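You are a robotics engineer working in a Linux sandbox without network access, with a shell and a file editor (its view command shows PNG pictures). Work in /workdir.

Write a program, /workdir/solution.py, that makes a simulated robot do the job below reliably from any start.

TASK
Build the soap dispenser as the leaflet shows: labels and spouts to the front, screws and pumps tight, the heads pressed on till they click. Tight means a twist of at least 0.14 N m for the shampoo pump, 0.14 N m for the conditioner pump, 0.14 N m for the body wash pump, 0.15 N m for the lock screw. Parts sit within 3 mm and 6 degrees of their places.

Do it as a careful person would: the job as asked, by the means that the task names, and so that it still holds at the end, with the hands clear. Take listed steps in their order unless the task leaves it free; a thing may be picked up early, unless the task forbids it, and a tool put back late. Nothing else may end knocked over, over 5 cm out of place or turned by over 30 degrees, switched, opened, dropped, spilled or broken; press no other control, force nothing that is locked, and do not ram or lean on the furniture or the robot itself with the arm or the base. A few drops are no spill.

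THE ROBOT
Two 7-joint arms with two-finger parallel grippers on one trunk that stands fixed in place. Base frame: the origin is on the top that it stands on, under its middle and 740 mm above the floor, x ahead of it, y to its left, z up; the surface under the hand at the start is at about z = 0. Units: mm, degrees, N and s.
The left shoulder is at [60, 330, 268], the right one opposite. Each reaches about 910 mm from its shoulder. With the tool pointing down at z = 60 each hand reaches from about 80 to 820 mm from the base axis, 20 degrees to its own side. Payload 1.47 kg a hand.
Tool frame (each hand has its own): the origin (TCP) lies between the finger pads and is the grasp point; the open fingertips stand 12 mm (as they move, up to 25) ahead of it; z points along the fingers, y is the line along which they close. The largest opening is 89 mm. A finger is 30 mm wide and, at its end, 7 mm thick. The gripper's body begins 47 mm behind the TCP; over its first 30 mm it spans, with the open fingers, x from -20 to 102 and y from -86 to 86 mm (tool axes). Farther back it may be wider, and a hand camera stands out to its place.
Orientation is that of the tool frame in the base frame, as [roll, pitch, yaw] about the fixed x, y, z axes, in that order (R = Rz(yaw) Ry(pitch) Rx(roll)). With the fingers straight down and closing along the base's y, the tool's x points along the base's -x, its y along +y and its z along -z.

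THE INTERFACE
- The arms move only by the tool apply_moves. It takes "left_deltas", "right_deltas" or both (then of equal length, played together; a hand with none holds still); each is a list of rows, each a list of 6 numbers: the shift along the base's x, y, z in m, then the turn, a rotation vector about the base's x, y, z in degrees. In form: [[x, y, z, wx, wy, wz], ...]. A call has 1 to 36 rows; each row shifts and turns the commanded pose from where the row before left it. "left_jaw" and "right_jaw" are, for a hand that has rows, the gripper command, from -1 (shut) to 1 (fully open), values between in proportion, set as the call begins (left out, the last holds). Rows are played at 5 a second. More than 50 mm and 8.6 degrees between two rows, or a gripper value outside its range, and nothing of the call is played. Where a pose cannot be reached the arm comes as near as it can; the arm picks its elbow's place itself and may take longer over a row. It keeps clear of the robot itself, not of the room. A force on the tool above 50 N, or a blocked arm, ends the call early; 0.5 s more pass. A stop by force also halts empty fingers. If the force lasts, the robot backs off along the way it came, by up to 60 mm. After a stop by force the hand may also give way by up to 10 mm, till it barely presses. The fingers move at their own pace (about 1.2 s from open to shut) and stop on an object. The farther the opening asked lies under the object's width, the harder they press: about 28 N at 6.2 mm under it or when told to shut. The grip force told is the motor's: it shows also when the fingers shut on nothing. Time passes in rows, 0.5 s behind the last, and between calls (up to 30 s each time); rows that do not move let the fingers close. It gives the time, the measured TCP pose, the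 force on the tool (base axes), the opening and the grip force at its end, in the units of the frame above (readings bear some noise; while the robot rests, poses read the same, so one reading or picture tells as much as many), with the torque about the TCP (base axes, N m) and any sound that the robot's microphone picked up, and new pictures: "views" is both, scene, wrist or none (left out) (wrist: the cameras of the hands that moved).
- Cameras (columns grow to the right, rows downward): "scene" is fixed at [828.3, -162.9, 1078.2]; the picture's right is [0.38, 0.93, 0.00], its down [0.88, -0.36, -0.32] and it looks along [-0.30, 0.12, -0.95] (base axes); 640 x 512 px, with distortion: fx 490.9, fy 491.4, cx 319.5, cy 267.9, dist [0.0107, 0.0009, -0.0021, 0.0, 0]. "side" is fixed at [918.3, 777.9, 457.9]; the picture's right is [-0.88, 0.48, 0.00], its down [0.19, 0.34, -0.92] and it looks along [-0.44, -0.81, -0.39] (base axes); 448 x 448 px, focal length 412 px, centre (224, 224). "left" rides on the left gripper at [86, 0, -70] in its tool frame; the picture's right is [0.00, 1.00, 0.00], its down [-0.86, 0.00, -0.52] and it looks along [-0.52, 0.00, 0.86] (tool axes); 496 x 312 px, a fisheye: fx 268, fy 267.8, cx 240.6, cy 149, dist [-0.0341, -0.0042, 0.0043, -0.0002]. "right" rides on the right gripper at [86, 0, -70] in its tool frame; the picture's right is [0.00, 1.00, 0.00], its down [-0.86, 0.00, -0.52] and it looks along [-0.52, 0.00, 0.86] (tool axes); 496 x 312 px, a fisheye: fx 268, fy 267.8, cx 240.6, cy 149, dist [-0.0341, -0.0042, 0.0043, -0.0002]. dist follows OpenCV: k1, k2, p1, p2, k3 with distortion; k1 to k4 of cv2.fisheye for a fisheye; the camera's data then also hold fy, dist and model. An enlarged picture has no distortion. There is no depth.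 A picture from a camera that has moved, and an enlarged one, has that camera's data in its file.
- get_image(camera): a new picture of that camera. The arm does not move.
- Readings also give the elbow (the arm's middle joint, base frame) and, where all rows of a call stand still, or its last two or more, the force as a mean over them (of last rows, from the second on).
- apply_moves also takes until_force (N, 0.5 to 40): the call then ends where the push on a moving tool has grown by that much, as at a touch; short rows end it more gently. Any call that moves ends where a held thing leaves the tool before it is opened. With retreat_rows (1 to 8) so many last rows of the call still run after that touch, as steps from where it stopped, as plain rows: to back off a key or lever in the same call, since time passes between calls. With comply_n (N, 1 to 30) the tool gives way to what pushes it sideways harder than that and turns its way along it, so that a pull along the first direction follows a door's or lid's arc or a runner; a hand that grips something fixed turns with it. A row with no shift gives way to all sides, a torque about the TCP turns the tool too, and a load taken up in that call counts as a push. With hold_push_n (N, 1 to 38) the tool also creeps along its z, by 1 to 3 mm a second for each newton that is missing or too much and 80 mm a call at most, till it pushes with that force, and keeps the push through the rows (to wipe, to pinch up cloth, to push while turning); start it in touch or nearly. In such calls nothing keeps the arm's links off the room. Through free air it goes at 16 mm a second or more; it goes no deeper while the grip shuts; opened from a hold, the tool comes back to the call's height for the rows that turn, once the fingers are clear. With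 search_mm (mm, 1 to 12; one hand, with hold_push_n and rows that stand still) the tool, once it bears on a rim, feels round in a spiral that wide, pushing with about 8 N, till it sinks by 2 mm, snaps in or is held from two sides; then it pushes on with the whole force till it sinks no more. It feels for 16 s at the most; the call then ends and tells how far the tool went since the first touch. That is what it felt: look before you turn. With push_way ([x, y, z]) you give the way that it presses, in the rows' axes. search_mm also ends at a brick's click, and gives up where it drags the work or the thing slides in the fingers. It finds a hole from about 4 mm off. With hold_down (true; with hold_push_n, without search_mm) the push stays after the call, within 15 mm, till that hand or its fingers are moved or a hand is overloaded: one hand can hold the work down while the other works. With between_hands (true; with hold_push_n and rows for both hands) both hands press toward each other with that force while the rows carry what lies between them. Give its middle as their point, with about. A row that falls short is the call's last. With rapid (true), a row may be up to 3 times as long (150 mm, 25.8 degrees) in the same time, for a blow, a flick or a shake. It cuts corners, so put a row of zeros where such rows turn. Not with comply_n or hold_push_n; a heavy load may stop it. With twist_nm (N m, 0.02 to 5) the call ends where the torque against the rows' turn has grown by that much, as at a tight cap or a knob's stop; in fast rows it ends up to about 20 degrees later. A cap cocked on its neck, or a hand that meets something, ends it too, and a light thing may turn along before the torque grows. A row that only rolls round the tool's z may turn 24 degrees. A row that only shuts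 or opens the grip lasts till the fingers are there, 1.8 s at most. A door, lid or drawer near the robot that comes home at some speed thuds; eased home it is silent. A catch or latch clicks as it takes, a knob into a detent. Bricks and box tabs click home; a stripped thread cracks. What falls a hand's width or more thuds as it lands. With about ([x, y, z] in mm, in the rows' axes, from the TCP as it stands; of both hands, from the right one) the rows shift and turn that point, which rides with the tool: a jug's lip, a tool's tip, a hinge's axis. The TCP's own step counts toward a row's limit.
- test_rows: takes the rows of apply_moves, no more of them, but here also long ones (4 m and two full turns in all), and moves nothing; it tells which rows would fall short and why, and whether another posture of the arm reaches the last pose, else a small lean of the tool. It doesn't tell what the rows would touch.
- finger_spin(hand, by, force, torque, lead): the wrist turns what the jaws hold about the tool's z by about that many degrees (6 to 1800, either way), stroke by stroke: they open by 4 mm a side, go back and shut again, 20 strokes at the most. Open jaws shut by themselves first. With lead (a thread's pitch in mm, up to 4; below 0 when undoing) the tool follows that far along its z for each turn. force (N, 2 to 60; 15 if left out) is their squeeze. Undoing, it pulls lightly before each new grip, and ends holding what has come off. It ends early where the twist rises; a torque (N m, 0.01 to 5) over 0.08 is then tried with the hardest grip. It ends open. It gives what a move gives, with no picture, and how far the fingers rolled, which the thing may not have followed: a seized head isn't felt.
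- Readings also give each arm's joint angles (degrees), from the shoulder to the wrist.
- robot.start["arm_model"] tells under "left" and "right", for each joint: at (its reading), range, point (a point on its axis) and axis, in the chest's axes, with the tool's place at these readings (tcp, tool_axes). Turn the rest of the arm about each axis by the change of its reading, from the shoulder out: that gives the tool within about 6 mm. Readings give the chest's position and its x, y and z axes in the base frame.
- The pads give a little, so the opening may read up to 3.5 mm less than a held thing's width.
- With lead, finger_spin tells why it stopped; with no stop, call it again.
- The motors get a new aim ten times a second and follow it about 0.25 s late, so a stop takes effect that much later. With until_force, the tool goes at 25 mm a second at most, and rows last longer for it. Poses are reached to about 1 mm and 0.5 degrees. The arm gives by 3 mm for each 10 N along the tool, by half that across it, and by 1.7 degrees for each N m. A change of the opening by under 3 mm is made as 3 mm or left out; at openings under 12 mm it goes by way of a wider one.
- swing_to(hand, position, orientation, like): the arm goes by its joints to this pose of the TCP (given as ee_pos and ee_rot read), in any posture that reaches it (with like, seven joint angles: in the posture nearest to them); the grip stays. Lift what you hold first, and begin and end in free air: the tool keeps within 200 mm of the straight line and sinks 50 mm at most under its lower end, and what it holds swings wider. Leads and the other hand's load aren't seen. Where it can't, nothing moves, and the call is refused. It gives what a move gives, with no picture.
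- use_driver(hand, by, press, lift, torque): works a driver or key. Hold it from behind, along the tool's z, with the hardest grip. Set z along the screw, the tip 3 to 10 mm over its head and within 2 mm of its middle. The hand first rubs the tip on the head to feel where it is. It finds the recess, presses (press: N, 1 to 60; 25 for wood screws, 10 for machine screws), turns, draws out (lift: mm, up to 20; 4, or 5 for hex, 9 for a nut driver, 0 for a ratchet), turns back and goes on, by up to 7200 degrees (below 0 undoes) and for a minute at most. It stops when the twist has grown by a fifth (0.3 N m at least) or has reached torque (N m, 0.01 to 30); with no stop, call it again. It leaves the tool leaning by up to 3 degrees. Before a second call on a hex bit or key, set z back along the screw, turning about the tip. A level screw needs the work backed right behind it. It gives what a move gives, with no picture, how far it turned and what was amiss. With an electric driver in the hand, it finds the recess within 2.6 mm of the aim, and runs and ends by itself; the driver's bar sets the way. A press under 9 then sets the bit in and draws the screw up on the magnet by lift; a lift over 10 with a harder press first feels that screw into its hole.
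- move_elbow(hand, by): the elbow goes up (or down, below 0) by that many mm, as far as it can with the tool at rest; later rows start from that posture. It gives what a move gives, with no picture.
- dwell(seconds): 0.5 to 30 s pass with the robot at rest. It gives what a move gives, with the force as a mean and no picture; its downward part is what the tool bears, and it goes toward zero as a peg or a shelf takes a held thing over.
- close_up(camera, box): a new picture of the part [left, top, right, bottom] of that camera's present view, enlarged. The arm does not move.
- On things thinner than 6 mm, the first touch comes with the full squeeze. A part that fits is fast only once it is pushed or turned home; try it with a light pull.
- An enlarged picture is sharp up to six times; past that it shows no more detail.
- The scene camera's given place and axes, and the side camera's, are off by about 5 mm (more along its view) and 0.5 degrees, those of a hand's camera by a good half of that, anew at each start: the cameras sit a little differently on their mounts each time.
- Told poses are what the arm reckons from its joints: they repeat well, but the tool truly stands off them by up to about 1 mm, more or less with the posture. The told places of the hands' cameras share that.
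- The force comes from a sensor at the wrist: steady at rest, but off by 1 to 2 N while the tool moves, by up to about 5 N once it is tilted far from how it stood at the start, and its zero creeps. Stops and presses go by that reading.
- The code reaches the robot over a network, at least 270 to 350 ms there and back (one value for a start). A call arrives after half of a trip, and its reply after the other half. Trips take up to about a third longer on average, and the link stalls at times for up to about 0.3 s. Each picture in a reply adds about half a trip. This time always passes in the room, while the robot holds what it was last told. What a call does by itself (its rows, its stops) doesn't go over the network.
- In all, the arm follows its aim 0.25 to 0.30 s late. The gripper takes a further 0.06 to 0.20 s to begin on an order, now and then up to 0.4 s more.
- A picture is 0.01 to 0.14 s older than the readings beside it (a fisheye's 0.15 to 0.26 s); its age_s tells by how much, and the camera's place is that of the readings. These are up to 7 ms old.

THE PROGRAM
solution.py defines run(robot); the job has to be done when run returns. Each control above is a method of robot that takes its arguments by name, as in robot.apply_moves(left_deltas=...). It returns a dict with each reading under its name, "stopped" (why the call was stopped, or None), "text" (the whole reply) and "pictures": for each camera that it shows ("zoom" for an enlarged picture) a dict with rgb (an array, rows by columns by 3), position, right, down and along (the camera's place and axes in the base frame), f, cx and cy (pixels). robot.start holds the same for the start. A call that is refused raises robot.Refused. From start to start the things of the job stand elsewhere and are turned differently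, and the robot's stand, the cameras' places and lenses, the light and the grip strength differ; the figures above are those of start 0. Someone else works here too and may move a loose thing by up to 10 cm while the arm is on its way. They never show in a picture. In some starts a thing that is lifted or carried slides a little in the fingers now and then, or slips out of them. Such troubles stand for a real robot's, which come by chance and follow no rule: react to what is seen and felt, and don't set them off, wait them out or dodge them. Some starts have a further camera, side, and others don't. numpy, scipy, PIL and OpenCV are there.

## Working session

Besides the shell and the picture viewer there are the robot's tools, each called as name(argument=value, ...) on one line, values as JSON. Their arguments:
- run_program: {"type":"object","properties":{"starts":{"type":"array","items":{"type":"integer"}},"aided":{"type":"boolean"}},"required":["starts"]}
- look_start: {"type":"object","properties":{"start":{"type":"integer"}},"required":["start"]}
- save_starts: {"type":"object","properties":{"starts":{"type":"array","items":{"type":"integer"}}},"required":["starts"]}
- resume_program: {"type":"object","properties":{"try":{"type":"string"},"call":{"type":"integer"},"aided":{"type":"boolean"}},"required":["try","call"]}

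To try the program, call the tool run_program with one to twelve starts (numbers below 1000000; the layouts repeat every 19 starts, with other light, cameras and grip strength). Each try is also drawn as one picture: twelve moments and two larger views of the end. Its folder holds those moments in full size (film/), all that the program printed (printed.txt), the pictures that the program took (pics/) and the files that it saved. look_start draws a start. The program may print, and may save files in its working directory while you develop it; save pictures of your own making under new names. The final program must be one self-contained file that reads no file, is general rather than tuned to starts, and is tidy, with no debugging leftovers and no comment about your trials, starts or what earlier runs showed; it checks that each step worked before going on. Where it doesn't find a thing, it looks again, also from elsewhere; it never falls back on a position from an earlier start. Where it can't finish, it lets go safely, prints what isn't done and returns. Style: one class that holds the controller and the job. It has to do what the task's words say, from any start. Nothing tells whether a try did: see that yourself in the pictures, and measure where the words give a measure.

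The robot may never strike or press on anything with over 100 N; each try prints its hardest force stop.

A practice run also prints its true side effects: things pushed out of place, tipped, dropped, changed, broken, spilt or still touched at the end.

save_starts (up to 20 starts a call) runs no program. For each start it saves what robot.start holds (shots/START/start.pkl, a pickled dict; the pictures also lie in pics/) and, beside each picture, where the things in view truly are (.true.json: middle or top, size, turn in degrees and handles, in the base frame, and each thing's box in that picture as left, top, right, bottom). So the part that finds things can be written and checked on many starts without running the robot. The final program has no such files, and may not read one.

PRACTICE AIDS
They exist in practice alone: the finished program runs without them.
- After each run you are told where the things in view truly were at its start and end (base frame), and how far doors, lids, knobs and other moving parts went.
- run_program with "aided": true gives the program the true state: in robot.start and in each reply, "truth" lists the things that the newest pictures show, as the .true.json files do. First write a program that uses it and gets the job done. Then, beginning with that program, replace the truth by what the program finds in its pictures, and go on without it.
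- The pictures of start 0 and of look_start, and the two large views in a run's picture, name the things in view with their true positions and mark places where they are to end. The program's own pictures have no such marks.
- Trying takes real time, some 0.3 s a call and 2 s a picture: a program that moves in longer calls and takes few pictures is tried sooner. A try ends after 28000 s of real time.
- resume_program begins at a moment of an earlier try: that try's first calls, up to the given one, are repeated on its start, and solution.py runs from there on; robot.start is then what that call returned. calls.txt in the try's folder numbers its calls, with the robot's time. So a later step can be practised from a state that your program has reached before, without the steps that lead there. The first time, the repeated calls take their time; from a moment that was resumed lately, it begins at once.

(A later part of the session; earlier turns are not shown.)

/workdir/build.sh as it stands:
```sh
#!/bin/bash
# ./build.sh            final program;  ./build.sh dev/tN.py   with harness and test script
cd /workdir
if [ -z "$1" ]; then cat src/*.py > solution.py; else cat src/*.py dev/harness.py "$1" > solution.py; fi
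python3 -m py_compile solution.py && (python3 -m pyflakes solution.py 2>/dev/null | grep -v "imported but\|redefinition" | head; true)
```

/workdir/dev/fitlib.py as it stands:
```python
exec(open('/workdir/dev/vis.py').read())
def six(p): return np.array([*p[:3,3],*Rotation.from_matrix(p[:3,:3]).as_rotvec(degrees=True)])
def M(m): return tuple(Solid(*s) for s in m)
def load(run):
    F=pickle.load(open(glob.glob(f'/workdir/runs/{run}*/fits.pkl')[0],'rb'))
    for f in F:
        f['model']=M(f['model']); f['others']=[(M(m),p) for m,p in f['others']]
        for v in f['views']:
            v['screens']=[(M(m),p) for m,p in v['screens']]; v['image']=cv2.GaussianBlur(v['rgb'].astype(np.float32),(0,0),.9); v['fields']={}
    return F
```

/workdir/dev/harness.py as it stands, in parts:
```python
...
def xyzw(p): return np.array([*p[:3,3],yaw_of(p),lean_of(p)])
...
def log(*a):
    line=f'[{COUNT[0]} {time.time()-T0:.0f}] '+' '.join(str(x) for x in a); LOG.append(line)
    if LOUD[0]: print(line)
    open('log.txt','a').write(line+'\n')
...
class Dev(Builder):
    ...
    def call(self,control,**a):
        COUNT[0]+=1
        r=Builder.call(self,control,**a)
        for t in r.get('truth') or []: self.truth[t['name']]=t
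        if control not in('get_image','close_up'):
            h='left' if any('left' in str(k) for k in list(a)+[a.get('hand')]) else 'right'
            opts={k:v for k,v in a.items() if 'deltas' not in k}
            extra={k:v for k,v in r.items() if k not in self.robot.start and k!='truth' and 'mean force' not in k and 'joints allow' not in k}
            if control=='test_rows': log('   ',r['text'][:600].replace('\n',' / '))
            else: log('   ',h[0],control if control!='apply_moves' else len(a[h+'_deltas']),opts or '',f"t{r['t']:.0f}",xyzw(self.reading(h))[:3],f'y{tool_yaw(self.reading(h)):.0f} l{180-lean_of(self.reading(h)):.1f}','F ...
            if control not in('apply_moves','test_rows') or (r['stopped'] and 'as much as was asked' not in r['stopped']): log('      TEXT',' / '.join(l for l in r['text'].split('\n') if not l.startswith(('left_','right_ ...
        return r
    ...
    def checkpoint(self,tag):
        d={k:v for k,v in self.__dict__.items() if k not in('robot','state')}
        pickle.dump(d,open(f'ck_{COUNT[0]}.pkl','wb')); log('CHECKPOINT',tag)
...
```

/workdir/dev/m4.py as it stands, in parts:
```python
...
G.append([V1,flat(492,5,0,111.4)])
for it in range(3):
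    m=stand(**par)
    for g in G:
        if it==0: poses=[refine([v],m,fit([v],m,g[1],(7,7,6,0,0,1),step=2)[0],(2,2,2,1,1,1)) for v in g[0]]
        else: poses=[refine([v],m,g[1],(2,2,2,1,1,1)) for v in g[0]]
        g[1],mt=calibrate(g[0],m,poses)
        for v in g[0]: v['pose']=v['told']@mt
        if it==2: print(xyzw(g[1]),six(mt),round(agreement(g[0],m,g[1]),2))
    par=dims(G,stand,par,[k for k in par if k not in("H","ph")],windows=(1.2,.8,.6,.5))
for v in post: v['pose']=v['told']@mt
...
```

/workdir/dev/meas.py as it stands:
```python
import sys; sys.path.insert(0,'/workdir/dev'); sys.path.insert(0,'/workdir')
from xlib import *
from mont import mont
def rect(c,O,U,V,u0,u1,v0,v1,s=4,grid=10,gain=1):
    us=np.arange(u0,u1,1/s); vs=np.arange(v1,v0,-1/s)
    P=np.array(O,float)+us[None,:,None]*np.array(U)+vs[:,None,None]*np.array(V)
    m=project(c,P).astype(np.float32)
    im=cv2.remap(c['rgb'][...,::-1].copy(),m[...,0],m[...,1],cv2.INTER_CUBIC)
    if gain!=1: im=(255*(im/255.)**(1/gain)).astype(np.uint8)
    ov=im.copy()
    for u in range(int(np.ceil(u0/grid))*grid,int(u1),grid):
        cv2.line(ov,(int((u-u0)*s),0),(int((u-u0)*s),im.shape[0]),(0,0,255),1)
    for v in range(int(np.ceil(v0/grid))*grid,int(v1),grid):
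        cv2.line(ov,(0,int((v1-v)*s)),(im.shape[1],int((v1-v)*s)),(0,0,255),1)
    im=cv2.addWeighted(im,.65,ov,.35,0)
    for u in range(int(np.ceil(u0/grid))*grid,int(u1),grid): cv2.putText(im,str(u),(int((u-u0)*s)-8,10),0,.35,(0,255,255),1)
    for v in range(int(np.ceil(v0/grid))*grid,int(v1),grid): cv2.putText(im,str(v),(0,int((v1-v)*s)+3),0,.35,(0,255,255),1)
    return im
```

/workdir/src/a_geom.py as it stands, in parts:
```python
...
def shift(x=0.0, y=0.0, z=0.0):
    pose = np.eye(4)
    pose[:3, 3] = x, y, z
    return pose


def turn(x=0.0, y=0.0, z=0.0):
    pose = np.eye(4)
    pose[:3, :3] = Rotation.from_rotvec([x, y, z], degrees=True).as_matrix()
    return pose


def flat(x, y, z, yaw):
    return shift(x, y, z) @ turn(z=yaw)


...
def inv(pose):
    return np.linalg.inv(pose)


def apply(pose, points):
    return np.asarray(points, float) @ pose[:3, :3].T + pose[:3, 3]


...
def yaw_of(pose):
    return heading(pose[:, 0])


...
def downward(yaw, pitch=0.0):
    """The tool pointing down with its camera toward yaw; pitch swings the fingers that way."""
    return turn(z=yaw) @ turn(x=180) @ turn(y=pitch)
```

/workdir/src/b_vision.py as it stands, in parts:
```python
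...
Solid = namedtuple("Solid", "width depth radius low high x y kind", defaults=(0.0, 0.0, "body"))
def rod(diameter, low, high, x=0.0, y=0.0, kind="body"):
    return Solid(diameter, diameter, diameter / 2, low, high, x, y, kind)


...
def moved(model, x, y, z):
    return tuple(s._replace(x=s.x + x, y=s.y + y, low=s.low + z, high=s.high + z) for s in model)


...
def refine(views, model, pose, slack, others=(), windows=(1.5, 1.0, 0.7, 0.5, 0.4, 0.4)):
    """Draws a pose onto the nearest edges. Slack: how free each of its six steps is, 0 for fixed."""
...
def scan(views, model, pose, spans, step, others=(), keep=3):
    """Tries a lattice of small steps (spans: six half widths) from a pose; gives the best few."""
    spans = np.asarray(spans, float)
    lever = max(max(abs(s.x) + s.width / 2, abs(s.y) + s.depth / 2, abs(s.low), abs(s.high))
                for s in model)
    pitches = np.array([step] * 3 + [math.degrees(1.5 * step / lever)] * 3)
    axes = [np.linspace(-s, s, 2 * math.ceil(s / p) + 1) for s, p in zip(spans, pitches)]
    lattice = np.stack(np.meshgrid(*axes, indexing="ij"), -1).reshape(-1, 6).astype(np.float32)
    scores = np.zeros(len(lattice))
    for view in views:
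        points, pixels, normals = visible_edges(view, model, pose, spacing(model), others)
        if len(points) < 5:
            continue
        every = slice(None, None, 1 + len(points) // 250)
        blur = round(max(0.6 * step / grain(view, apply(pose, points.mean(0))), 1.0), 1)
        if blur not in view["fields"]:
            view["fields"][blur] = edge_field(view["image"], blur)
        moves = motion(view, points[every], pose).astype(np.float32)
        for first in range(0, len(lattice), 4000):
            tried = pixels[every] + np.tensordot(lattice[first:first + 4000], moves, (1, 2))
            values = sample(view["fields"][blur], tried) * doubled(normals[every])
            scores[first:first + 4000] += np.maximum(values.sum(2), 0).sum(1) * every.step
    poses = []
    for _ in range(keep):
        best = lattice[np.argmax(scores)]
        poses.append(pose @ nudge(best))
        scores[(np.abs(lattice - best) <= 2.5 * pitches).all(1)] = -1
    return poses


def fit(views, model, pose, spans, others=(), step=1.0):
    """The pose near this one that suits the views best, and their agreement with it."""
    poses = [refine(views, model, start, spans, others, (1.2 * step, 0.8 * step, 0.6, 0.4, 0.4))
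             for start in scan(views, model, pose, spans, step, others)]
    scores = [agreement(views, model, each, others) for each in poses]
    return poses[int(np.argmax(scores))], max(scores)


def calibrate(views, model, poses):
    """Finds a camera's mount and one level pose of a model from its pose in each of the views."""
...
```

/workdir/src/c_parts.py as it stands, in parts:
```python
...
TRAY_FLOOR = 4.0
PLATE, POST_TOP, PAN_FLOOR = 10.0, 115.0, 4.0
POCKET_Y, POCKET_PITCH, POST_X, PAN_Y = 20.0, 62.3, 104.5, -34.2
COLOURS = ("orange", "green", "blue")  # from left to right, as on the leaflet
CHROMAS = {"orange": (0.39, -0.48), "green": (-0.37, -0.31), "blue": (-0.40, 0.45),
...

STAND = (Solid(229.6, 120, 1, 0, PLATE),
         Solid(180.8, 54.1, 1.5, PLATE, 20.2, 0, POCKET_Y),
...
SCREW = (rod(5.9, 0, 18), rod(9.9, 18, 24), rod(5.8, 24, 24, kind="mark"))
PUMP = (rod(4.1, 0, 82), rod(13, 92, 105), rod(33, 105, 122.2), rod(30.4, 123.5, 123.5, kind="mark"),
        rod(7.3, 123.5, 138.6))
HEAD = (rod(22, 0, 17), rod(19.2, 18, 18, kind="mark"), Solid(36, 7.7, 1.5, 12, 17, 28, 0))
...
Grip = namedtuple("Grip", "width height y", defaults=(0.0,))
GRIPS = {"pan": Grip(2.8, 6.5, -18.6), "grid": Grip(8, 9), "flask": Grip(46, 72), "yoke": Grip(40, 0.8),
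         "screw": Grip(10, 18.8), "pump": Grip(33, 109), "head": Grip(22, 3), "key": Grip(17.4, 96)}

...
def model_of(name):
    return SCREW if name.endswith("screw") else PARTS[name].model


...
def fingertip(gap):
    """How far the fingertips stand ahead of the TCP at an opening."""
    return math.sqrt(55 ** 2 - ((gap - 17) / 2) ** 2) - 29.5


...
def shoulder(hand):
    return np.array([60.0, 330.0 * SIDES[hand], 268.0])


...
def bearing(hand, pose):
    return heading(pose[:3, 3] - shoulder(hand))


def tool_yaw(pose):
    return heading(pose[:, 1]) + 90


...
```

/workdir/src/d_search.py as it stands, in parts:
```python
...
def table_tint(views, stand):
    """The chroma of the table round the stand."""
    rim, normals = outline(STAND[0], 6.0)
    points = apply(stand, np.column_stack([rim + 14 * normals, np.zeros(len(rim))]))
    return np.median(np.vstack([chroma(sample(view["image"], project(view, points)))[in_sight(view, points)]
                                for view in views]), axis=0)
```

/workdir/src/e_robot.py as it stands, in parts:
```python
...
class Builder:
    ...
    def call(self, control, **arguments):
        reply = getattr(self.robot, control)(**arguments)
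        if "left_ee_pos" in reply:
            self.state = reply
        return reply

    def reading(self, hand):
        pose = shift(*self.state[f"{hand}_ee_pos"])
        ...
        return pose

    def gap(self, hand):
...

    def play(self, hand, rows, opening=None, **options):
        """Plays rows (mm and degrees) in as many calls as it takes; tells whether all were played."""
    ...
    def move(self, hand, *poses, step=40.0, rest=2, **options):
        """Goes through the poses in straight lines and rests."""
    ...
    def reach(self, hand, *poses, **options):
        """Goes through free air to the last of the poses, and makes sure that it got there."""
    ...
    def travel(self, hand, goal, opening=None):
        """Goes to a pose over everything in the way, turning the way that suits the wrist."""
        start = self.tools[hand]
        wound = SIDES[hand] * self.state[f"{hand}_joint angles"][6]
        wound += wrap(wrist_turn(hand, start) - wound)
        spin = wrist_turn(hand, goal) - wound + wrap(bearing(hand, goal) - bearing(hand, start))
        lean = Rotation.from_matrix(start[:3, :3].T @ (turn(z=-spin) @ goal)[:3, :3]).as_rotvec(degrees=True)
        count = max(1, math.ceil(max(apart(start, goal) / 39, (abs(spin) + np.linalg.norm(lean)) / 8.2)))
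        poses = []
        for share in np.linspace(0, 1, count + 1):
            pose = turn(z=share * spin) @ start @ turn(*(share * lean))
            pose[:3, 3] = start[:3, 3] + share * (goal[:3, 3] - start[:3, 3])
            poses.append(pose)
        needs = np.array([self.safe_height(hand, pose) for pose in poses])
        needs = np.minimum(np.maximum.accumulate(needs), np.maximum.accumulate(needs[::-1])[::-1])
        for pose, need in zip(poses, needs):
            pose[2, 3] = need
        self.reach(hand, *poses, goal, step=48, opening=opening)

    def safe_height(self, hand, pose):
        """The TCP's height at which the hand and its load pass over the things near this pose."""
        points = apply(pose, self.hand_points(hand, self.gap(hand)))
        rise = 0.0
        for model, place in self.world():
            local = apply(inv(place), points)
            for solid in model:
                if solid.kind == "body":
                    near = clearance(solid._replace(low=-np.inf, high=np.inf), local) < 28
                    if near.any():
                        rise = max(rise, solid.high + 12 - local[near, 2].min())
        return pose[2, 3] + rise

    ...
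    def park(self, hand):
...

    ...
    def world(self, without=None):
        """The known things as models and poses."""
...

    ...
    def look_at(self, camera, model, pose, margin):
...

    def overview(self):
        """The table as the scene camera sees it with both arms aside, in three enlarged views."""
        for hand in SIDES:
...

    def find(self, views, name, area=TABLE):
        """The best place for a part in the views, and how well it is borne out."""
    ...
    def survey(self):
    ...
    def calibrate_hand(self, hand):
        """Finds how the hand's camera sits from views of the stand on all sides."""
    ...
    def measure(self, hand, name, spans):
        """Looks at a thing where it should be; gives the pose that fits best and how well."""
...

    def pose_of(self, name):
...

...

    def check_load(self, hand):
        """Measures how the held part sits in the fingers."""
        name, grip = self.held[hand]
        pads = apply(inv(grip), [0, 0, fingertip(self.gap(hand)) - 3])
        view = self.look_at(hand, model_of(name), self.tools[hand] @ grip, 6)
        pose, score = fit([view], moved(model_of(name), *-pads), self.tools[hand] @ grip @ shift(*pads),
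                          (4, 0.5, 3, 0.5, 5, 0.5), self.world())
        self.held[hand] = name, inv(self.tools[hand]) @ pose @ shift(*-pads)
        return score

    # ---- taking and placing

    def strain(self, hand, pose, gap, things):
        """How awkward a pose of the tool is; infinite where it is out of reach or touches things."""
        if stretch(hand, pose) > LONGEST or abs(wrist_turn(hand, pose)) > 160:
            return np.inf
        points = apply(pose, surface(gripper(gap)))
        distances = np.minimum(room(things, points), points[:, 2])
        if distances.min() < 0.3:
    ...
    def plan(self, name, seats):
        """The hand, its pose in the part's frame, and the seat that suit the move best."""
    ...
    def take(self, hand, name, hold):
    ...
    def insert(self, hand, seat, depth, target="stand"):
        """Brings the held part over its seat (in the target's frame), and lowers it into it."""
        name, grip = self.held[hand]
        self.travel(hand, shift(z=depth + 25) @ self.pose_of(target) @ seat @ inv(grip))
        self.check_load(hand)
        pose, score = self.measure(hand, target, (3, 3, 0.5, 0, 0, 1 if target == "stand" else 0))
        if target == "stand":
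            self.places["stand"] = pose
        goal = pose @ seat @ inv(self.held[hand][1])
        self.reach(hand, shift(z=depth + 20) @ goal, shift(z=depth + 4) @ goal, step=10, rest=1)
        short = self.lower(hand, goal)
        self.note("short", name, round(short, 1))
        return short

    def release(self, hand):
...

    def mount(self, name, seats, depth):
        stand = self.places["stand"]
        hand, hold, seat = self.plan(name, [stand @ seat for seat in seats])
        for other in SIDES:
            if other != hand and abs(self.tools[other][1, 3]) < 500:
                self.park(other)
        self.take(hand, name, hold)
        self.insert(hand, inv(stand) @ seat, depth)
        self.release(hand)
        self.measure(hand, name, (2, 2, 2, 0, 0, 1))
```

View /workdir/pics/a.jpg

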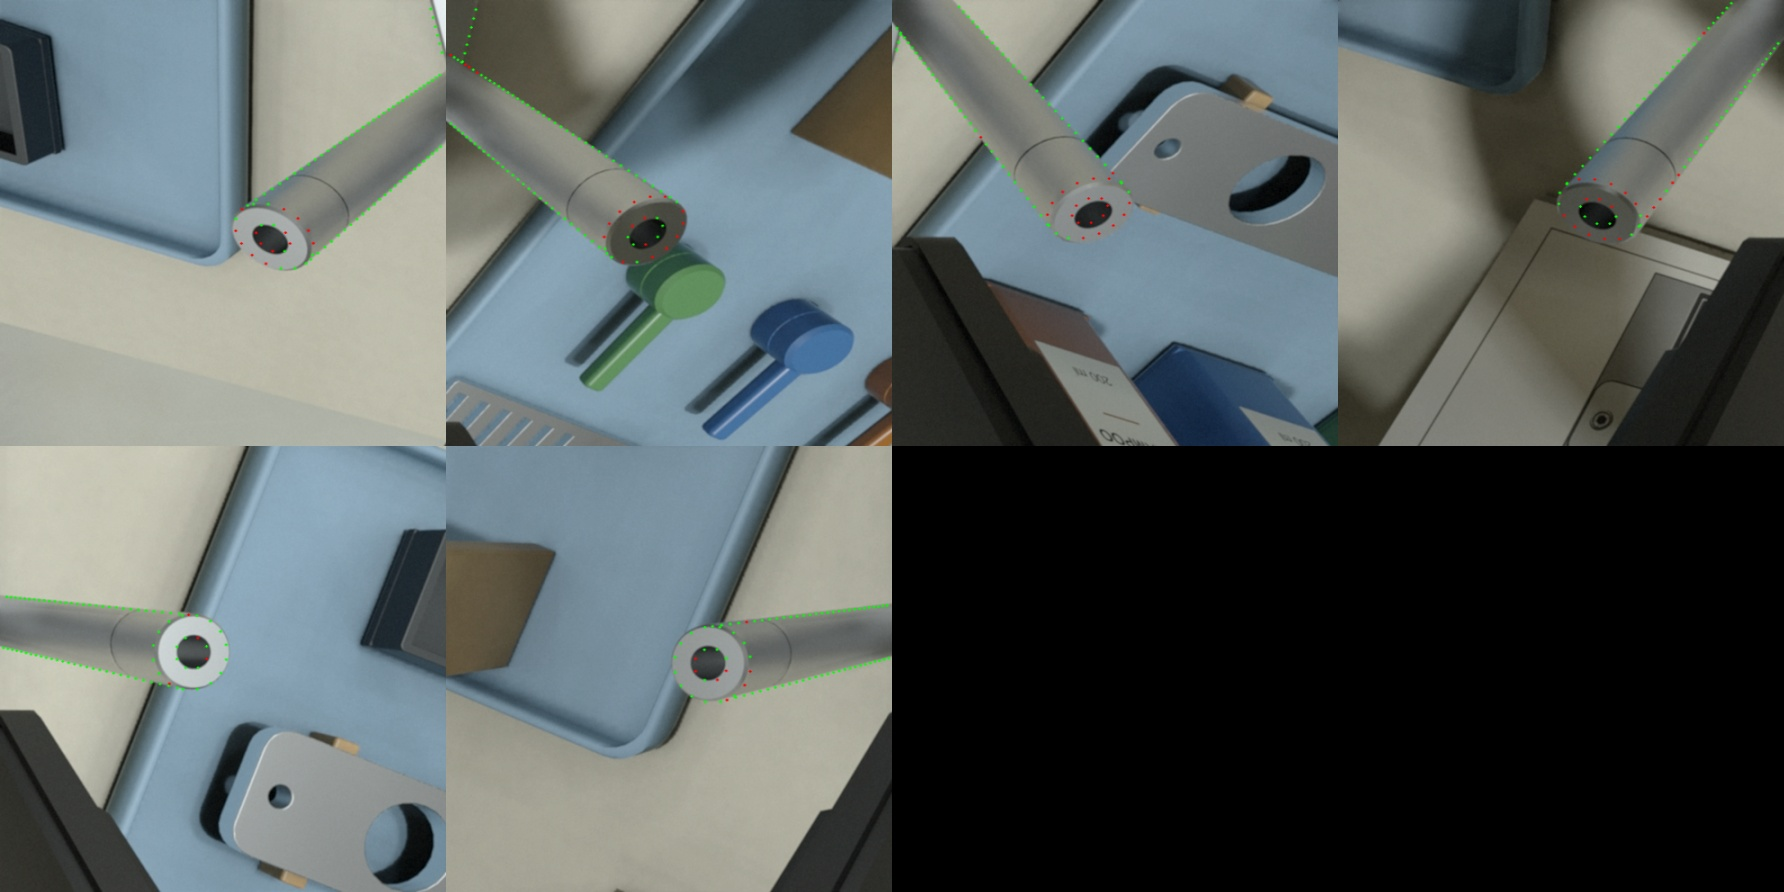

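```bash
cd /workdir; sed -i 's/if k not in("H","ph")/if k not in("H",)/; s/^for it in range(3):/G[-1][0]=V1+post; par.update(W=230.6,pw=47.76,pp=62.45,qy=-34.35,qh=13.4,px=104.9,ph=116,hd=6.05,fh=19.8,qd=47.5,idd=41.6)\nfor it in range(3):/' dev/m4.py
python3 - <<'E'
s=open('/workdir/dev/m4.py').read()
s=s.replace("        if it==0: poses=[refine([v],m,fit([v],m,g[1],(7,7,6,0,0,1),step=2)[0],(2,2,2,1,1,1)) for v in g[0]]\n        else: poses=[refine([v],m,g[1],(2,2,2,1,1,1)) for v in g[0]]\n        g[1],mt=calibrate(g[0],m,poses)","        W=[v for v in g[0] if v.get('tag')!='post']\n        if it==0: poses=[refine([v],m,fit([v],m,g[1],(7,7,6,0,0,1),step=2)[0],(2,2,2,1,1,1)) for v in W]\n        else: poses=[refine([v],m,g[1],(2,2,2,1,1,1)) for v in W]\n        g[1],mt=calibrate(W,m,poses)")
s+="\npickle.dump(mt,open('dev/mount1_left.pkl','wb'))\n"
open('/workdir/dev/m4.py','w').write(s)
E
python3 dev/m4.py; cat dev/m2.py | head -40; cat dev/m3.py | head -30
```

```text
{'W': 230.53, 'D': 120.03, 'H': 10.0, 'fw': 181.09, 'fd': 54.18, 'fh': 19.77, 'py': 20.06, 'pw': 47.75, 'pp': 62.42, 'qw': 178.37, 'qd': 47.5, 'qy': -34.35, 'qh': 13.32, 'iw': 172.48, 'idd': 41.55, 'px': 104.83, 'pd': 14.0, 'ph': 115.8, 'hd': 6.08, 'qy2': 20.05} rms px 0.41
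{'W': 230.57, 'D': 120.06, 'H': 10.0, 'fw': 181.14, 'fd': 54.19, 'fh': 19.75, 'py': 20.07, 'pw': 47.75, 'pp': 62.43, 'qw': 178.45, 'qd': 47.52, 'qy': -34.35, 'qh': 13.24, 'iw': 172.52, 'idd': 41.54, 'px': 104.82, 'pd': 14.01, 'ph': 115.81, 'hd': 6.07, 'qy2': 20.06} rms px 0.41
[496.8   10.61   0.   102.86   0.  ] [ 2.11  0.25  0.71  0.54 -0.02 -0.06] 0.82
[497.8   10.14   0.   102.5    0.  ] [-0.41 -0.71  1.99  0.06 -0.1  -0.06] 0.83
[460.5   23.41   0.    21.54   0.  ] [-0.55 -0.88 -1.16 -0.16  0.08  0.07] 0.84
[478.61 -14.23   0.   -83.19   0.  ] [ 1.39  1.35 -3.24  0.41 -0.19 -0.15] 0.81
[478.33 -14.43   0.   -83.27   0.  ] [-1.8   0.63 -1.38  0.16  0.21  0.15] 0.84
[491.65   5.68   0.   111.94   0.  ] [-2.63 -0.54 -2.41 -0.12  0.3  -0.46] 0.83
{'W': 230.6, 'D': 120.07, 'H': 10.0, 'fw': 181.19, 'fd': 54.21, 'fh': 19.72, 'py': 20.07, 'pw': 47.76, 'pp': 62.45, 'qw': 178.51, 'qd': 47.55, 'qy': -34.36, 'qh': 13.16, 'iw': 172.55, 'idd': 41.52, 'px': 104.84, 'pd': 14.01, 'ph': 115.82, 'hd': 6.08, 'qy2': 20.07} rms px 0.41
exec(open('/workdir/dev/vis.py').read())
P,T=pickle.load(open('runs/004_start1/pics.pkl','rb'))
mount=pickle.load(open('dev/mount1_left.pkl','rb'))
import inspect
defaults=lambda f:{k:float(v.default) for k,v in inspect.signature(f).parameters.items()}
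ims=[]
def go(name,build,idx,pose,free,cal=False,m=mount,show=None):
    par=defaults(build); V=[make_view(P[i],m) for i in idx]
    if cal: pose,m=calibrate(V,build(**par),pose,m,(4,4,3,3,2,2,1.5,1,1,.7,.5))
    else: pose,_=fit(V,build(**par),pose,(3,3,0,0,0,2))
    for it in range(2):
        g=[[V,pose]]; par=dims(g,build,par,free or list(par),windows=(1.5,1,.7,.5) if it==0 else(.5,.4,.3)); pose=g[0][1]
        if cal: pose,m=calibrate(V,build(**par),pose,m,(.7,.5,.5))
    print(name,xyzw(pose),m[:3,3],[round(agreement([v],build(**par),pose),2) for v in V])
    for i in show: ims.append(draw(V[i],[(build(**par),pose)]))
    return m
def yoke(w=228,d=40,r=8,hd=26,hp=62.5,sd=7,sp=105): return (Solid(w,d,r,0,6),*[rod(hd,0,6,k*hp,0,'hole') for k in(-1,0,1)],*[rod(sd,0,6,k*sp,0,'hole') for k in(-1,1)])
mr=go('yoke',yoke,[1,2,3,4,6,7,17,18],flat(493,-310,14,89),None,True,np.eye(4),[0])
def pan(w=170,d=40,iw=164,id=34,fl=2,h=14): return (Solid(w,d,2,0,h),Solid(iw,id,.1,fl,h,0,0,'hole'))
go('pan',pan,[3,4,7,8,9,18],flat(568,-311,4,89),None,m=mr,show=[0])
def flask(w=46,r=5,sh=105,nd=24,h=126,bd=17): return (Solid(w,w,r,0,sh),rod(nd,sh,h),rod(bd,60,h,0,0,'hole'))
go('flask',flask,[11,12,14,15],flat(398,-224,4,89),None,m=mr,show=[0,3])
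def grid(w=162,d=32,t=3,sw=5,sd=22,s0=20,sp=10.6,tw=26,td=8,th=23): return (Solid(w,d,1.5,0,t),Solid(tw,td,1.5,t,th),*[Solid(sw,sd,.1,0,t,s*(s0+k*sp),0,'hole') for s in(-1,1) for k in range(6)])
go('grid',grid,[20,21,26,27,38,39],flat(551,257,4,88),None,show=[0,4])
def head(d=22,h=18,sw=8,s0=10,s1=17,L=46): return (rod(d,0,h),Solid(sw,L-8,2,s0,s1,0,-(L+8)/2))
go('head',head,[22,28,33,38],flat(485,274,4,88)@shift(0,17.5),None,show=[0,1])
def pump(d=33,c0=105,c1=122,sd=7.5,h=139,td=4.5): return (rod(d,c0,c1),rod(sd,c1,h),rod(td,0,75))
go('pump',pump,[32,33,35,36],flat(394,303,11,88),None,show=[0,2])
def block(w=70,d=22,h=12,hp=22,hd=10,h0=18,h1=24): return (Solid(w,d,2,0,h),*[rod(hd,h0,h1,k*hp) for k in(-1,1)],*[rod(6,h,h0,k*hp) for k in(-1,1)])
go('block',block,[23,29,39],flat(607.5,315,4,88),None,show=[2])
def key(w=56,d=18,r=4,h0=92,h=112,bw=30,bh=40,sd=5.5): return (Solid(w,d,r,h0,h),Solid(bw,bw,2,0,bh),rod(sd,bh,h0))
go('key',key,[30,40],flat(610,385,4,88),None,show=[1])
mont(ims,'pics/a.jpg',4,.95)
import sys; sys.path.insert(0,'dev')
exec(open('/workdir/dev/vis.py').read())
P,T=pickle.load(open('runs/004_start1/pics.pkl','rb'))
mount=pickle.load(open('dev/mount1_left.pkl','rb'))
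import inspect
defaults=lambda f:{k:float(v.default) for k,v in inspect.signature(f).parameters.items()}
ims=[]
def go(name,build,idx,pose,free,cal=False,m=mount,show=None):
    par=defaults(build); V=[make_view(P[i],m) for i in idx]
    if cal: pose,m=calibrate(V,build(**par),pose,m,(4,4,3,3,2,2,1.5,1,1,.7,.5))
    else: pose,_=fit(V,build(**par),pose,(3,3,0,0,0,2))
    for it in range(2):
        g=[[V,pose]]; par=dims(g,build,par,free or list(par),windows=(1.5,1,.7,.5) if it==0 else(.5,.4,.3)); pose=g[0][1]
        if cal: pose,m=calibrate(V,build(**par),pose,m,(.7,.5,.5))
    print(name,xyzw(pose),m[:3,3],[round(agreement([v],build(**par),pose),2) for v in V])
    for i in show: ims.append(draw(V[i],[(build(**par),pose)]))
    return m

def grid(w=162,d=32,t=3,sw=4.6,sd=22,s0=22,sp=10.5,tw=24,td=8,th=23): return (Solid(w,d,1.5,0,t),Solid(tw,td,1.5,t,th),*[Solid(sw,sd,.1,0,t,s*(s0+k*sp),0,'hole') for s in(-1,1) for k in range(6)])
go('grid',grid,[20,21,26,27,38,39],flat(551,257,4,88),None,show=[0,4])
def head(d=22,h=17,md=19,sw=8,s0=10.5,s1=16.5,L=46,mw=5,mz=17.5): return (rod(d,0,h),rod(md,18,18,0,0,'mark'),Solid(sw,L-8,1.5,s0,s1,0,-(L+8)/2))
go('head',head,[22,28,38],flat(485,274,4,88)@shift(0,17.5),None,show=[0,1])
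def key(w=56,d=18,r=4,h0=93,h=111,bw=30,bh=40,sd=5.5): return (Solid(w,d,r,h0,h),Solid(bw,bw,2,0,bh),rod(sd,bh,h0))
go('key',key,[30],flat(610,385,4,88),None,show=[0])
def tray(w=280,d=270,r=10,h=10,iw=272,id=262,ir=6): return (Solid(w,d,r,0,h),Solid(iw,id,ir,4,h,0,0,'hole'))
from meas import rect
V=[make_view(p,mount) for p in P]
def fix(v): 
    c=dict(v); c.update(position=v['pose'][:3,3],right=v['pose'][:3,0],down=v['pose'][:3,1],along=v['pose'][:3,2]); return c
R=flat(0,0,0,88.2)[:3,:3]
```

```bash
cd /workdir
python3 - <<'E'
s=open('src/c_parts.py').read()
a=s.index('PLATE, POST_TOP'); b=s.index('COLOURS =')
s=s[:a]+'''PLATE, POST_TOP, PAN_FLOOR = 9.6, 115.4, 4.0
POCKET_Y, POCKET_PITCH, POST_X, PAN_Y = 20.0, 62.5, 104.9, -34.4
'''+s[b:]
a=s.index('STAND = ('); b=s.index('PAN = (')
s=s[:a]+'''STAND = (Solid(230.5, 120, 1, 0, PLATE),
         Solid(181.2, 54.2, 1.5, PLATE, 19.4, 0, POCKET_Y),
         *(Solid(47.8, 47.8, 0.1, PLATE, 19.4, k * POCKET_PITCH, POCKET_Y, "hole") for k in (-1, 0, 1)),
         Solid(178.5, 47.5, 1.5, PLATE, 12.9, 0, PAN_Y), Solid(172.5, 41.6, 0.1, PLATE, 12.9, 0, PAN_Y, "hole"),
         *(rod(14, PLATE, POST_TOP - 0.4, k * POST_X, POCKET_Y) for k in (-1, 1)),
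         *(rod(6.1, POST_TOP, POST_TOP, k * POST_X, POCKET_Y, "mark") for k in (-1, 1)))
'''+s[b:]
s=s.replace('"flask": Grip(46, 72)','"flask": Grip(46, 64)').replace('Grip(17.4, 96)','Grip(17.4, 92)')
open('src/c_parts.py','w').write(s)
s=open('src/b_vision.py').read()
s=s.replace('''    axes = [np.linspace(-s, s, 2 * math.ceil(s / p) + 1) for s, p in zip(spans, pitches)]''','''    axes = [pitch * np.arange(-count, count + 1) for pitch, count in zip(pitches, np.round(spans / pitches))]''')
s=s.replace('''    for _ in range(keep):
        best = lattice[np.argmax(scores)]''','''    while len(poses) < keep and scores.max() >= 0:
        best = lattice[np.argmax(scores)]''')
open('src/b_vision.py','w').write(s)
s=open('src/e_robot.py').read()
s=s.replace('''        start = self.tools[hand]
        wound =''','''        self.raise_elbow(hand)
        start = self.tools[hand]
        wound =''')
s=s.replace('''    def safe_height(''','''    def raise_elbow(self, hand):
        """Keeps the elbow over the arm's line, or the shoulder would wind itself up."""
        aside = apply(turn(z=-bearing(hand, self.tools[hand])), self.state[f"{hand}_elbow"] - shoulder(hand))[1]
        if abs(aside) > 85:
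            self.call("move_elbow", hand=hand, by=100)
            self.tools[hand] = self.reading(hand)

    def safe_height(''')
a=s.index('    def check_load('); b=s.index('    # ---- taking')
s=s[:a]+'''    def check_load(self, hand):
        """Measures how the held part sits in the fingers."""
        name, grip = self.held[hand]
        pads = apply(inv(grip), [0, 0, fingertip(self.gap(hand)) - 3])
        views = [self.look_at(hand, model_of(name), self.tools[hand] @ grip, 12)]
        model, start = moved(model_of(name), *-pads), self.tools[hand] @ grip @ shift(*pads)
        pose, score = fit(views, model, start, (0.4, 0.3, 0.1, 0.3, 0.6, 0.3), self.world())
        slid, better = fit(views, model, start, (10, 0.4, 10, 0.3, 15, 0.3), self.world(), step=1.5)
        if better > score + 0.08:
            pose, score = slid, better
        self.held[hand] = name, inv(self.tools[hand]) @ pose @ shift(*-pads)
        return score

'''+s[b:]
s=s.replace('''        self.travel(hand, shift(z=depth + 25) @''','''        self.travel(hand, shift(z=depth + 35) @''')
s=s.replace('shift(z=depth + 20) @ goal, shift(z=depth + 4)','shift(z=depth + 30) @ goal, shift(z=depth + 4)')
s=s.replace("        self.measure(hand, name, (2, 2, 2, 0, 0, 1))","        self.measure(hand, name, (2, 2, 2, 0.5, 0.5, 1))")
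open('src/e_robot.py','w').write(s)
s=open('dev/harness.py').read()
s=s.replace("and 'joints allow' not in k}","and 'joints allow' not in k and not k.startswith('stopped in') and not (control=='move_elbow' and 'out of reach' in k)}")
s=s.replace("if control not in('apply_moves','test_rows') or","if control not in('apply_moves','test_rows','move_elbow') or")
s=s.replace('''        for t in r.get('truth') or []: self.truth[t['name']]=t
''','''        for t in r.get('truth') or []:
            old=self.truth.get(t['name']); self.truth[t['name']]=t
            if t['name']!='lock screw' and old and np.abs(np.array(old['centre'])-t['centre']).max()>0.5 and 'tray' not in t['name'] and 'towel' not in t['name'] and 'leaflet' not in t['name']: log('      TRUE',t['name'],t['centre'],t['yaw'],'tilt',t['tilt'])
        sc=[(t['centre'],t['tilt']) for t in r.get('truth') or [] if t['name']=='lock screw']
        new=[x for x in sc if x not in self.truth.setdefault('screws',[])]
        if new: self.truth['screws']+=new; log('      TRUE screw',new)
''')
open('dev/harness.py','w').write(s)
E
cat > dev/t3.py <<'E'
def quick(b,hands,names):
    views=b.overview(); rough,_=b.find(views,'stand'); b.places['stand'],b.tint=rough,table_tint(views,rough)
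    for h in hands: b.calibrate_hand(h); b.park(h)
    told=views[0]['told']; b.mounts['scene']=inv(told)@b.places['stand']@inv(rough)@told
    for v in views: v['pose']=v['told']@b.mounts['scene']
    for n in names: b.places[n],_=b.find(views,n); log(n,xyzw(b.places[n]))
def do(b,c,h,**k): r=b.call(c,hand=h,**k); b.tools[h]=b.reading(h); return r
def front(b,n): b.places[n]=b.places[n]@turn(z=90*round((90-yaw_of(b.places[n]))/90))
both=lambda p:[p,p@turn(z=180)]
ring=lambda p:[p@turn(z=a) for a in range(0,360,30)]
@guarded
def run(robot):
    b=Dev(robot); sx=[t for t in robot.start['truth'] if 'stand' in t['name']][0]['centre'][0]; h='left'
    if sx in(460,496):
        quick(b,['left'],['key','block','grid'])
        B=b.places['block']; b.places['a screw']=min([B@shift(k*22) for k in(-1,1)],key=lambda p:p[1,3])
        S=b.places['stand']; seat=max([shift(k*POST_X,POCKET_Y,POST_TOP-5.5) for k in(-1,1)],key=lambda p:(S@p)[1,3])
        hand,hold,st=b.plan('a screw',ring(S@seat))
        b.take(h,'a screw',hold); short=b.insert(h,inv(S)@st,5.5)
        if short>2: b.play(h,np.zeros((3,6)),hold_push_n=8,search_mm=3); b.tools[h]=b.reading(h)
        b.release(h); b.measure(h,'a screw',(1,1,3,0,0,0)); b.checkpoint('screw in post')
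        top=b.places['stand']@seat@shift(z=24)
        hand,hold,st=b.plan('key',ring(top)); home=b.places['key']; b.take(h,'key',hold); b.reach(h,shift(z=30)@b.tools[h])
        b.travel(h,shift(z=25)@st@hold); b.check_load(h); g=st@inv(b.held[h][1]); b.reach(h,shift(z=6)@g,step=8); b.checkpoint('key over')
        b.look_at(h,SCREW,top@shift(z=-24),12)
        for i in range(4):
            r=do(b,'use_driver',h,by=3000,press=10,lift=5,torque=.28); b.look_at(h,SCREW,top@shift(z=-27),12)
            if r['stopped'] or 'twist' in r['text']: break
            t=b.tools[h]; g=st@turn(z=tool_yaw(t)-tool_yaw(st@hold))@inv(b.held[h][1]); g[2,3]=t[2,3]; b.move(h,g)
        b.checkpoint('driven')
        b.move(h,shift(z=15)@b.tools[h],step=3); b.check_load(h); b.measure(h,'a screw',(1,1,7,0,0,0))
    elif sx in(492,449):
        quick(b,['left','right'],['orange flask','orange pump','green pump','blue pump','orange head','key'])
        n='orange flask'; front(b,n)
        b.mount(n,[shift(-POCKET_PITCH,POCKET_Y,PLATE)],10.3); b.park('right'); b.checkpoint('flask')
        F=b.pose_of(n)
        hand,hold,st=b.plan('orange pump',ring(F@shift(z=126-105)))
        b.take(h,'orange pump',hold); b.reach(h,shift(z=100)@b.tools[h]); b.insert(h,inv(F)@st,105,n); b.checkpoint('pump over')
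        b.move(h,shift(z=-16)@b.tools[h],step=1.5,until_force=5); b.checkpoint('pump on')
        for by in(180,180,720):
            r=do(b,'finger_spin',h,by=by,lead=3.0,force=15,torque=.22); b.look_at(h,PUMP,F@shift(z=12),5)
            if r['stopped']: break
        b.checkpoint('pump tight'); b.release(h); pose,_=b.measure(h,'orange pump',(1,1,5,0,0,0)); b.mounted['orange pump']=inv(b.places['stand'])@pose
        S=b.places['stand']; seat=flat(*pose[:2,3],pose[2,3]+138.6,yaw_of(S)-90)
        hand,hold,st=b.plan('orange head',[seat]); b.take(h,'orange head',hold); b.insert(h,inv(b.pose_of('orange pump'))@st,0,'orange pump'); b.checkpoint('head over')
        for f in(5,10,20,30):
            b.move(h,shift(z=-16)@b.tools[h],step=1.5,until_force=f); b.look_at(h,HEAD,seat@shift(z=-8),12)
        b.release(h); b.measure(h,'orange head',(2,2,6,0,0,5)); b.checkpoint('head')
    elif sx==557:
        quick(b,['left'],[]); S=b.places['stand']
        for f in(4,8,14):
            p=S@flat(-60,-75,0,90)@shift(z=3+25)@downward(90); b.travel(h,shift(z=30)@p,0); b.reach(h,p)
            b.move(h,shift(*(S[:3,1]*25))@p,step=2,until_force=f); b.reach(h,p,shift(z=120)@p); b.measure(h,'stand',(15,15,0,0,0,6))
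    else:
        b.survey(); b.checkpoint('survey')
        b.mount('pan',both(shift(0,PAN_Y,PLATE)),3.3); b.checkpoint('pan')
        b.mount('grid',both(shift(0,PAN_Y,PLATE+PAN_FLOOR)),10); b.checkpoint('grid')
        for k,c in enumerate(COLOURS):
            n=c+' flask'; front(b,n); b.mount(n,[shift((k-1)*POCKET_PITCH,POCKET_Y,PLATE)],10); b.checkpoint(n)
        b.mount('yoke',both(shift(0,POCKET_Y,POST_TOP)),20); b.checkpoint('yoke')
E
./build.sh dev/t3.py
```

```text
(no output)
```

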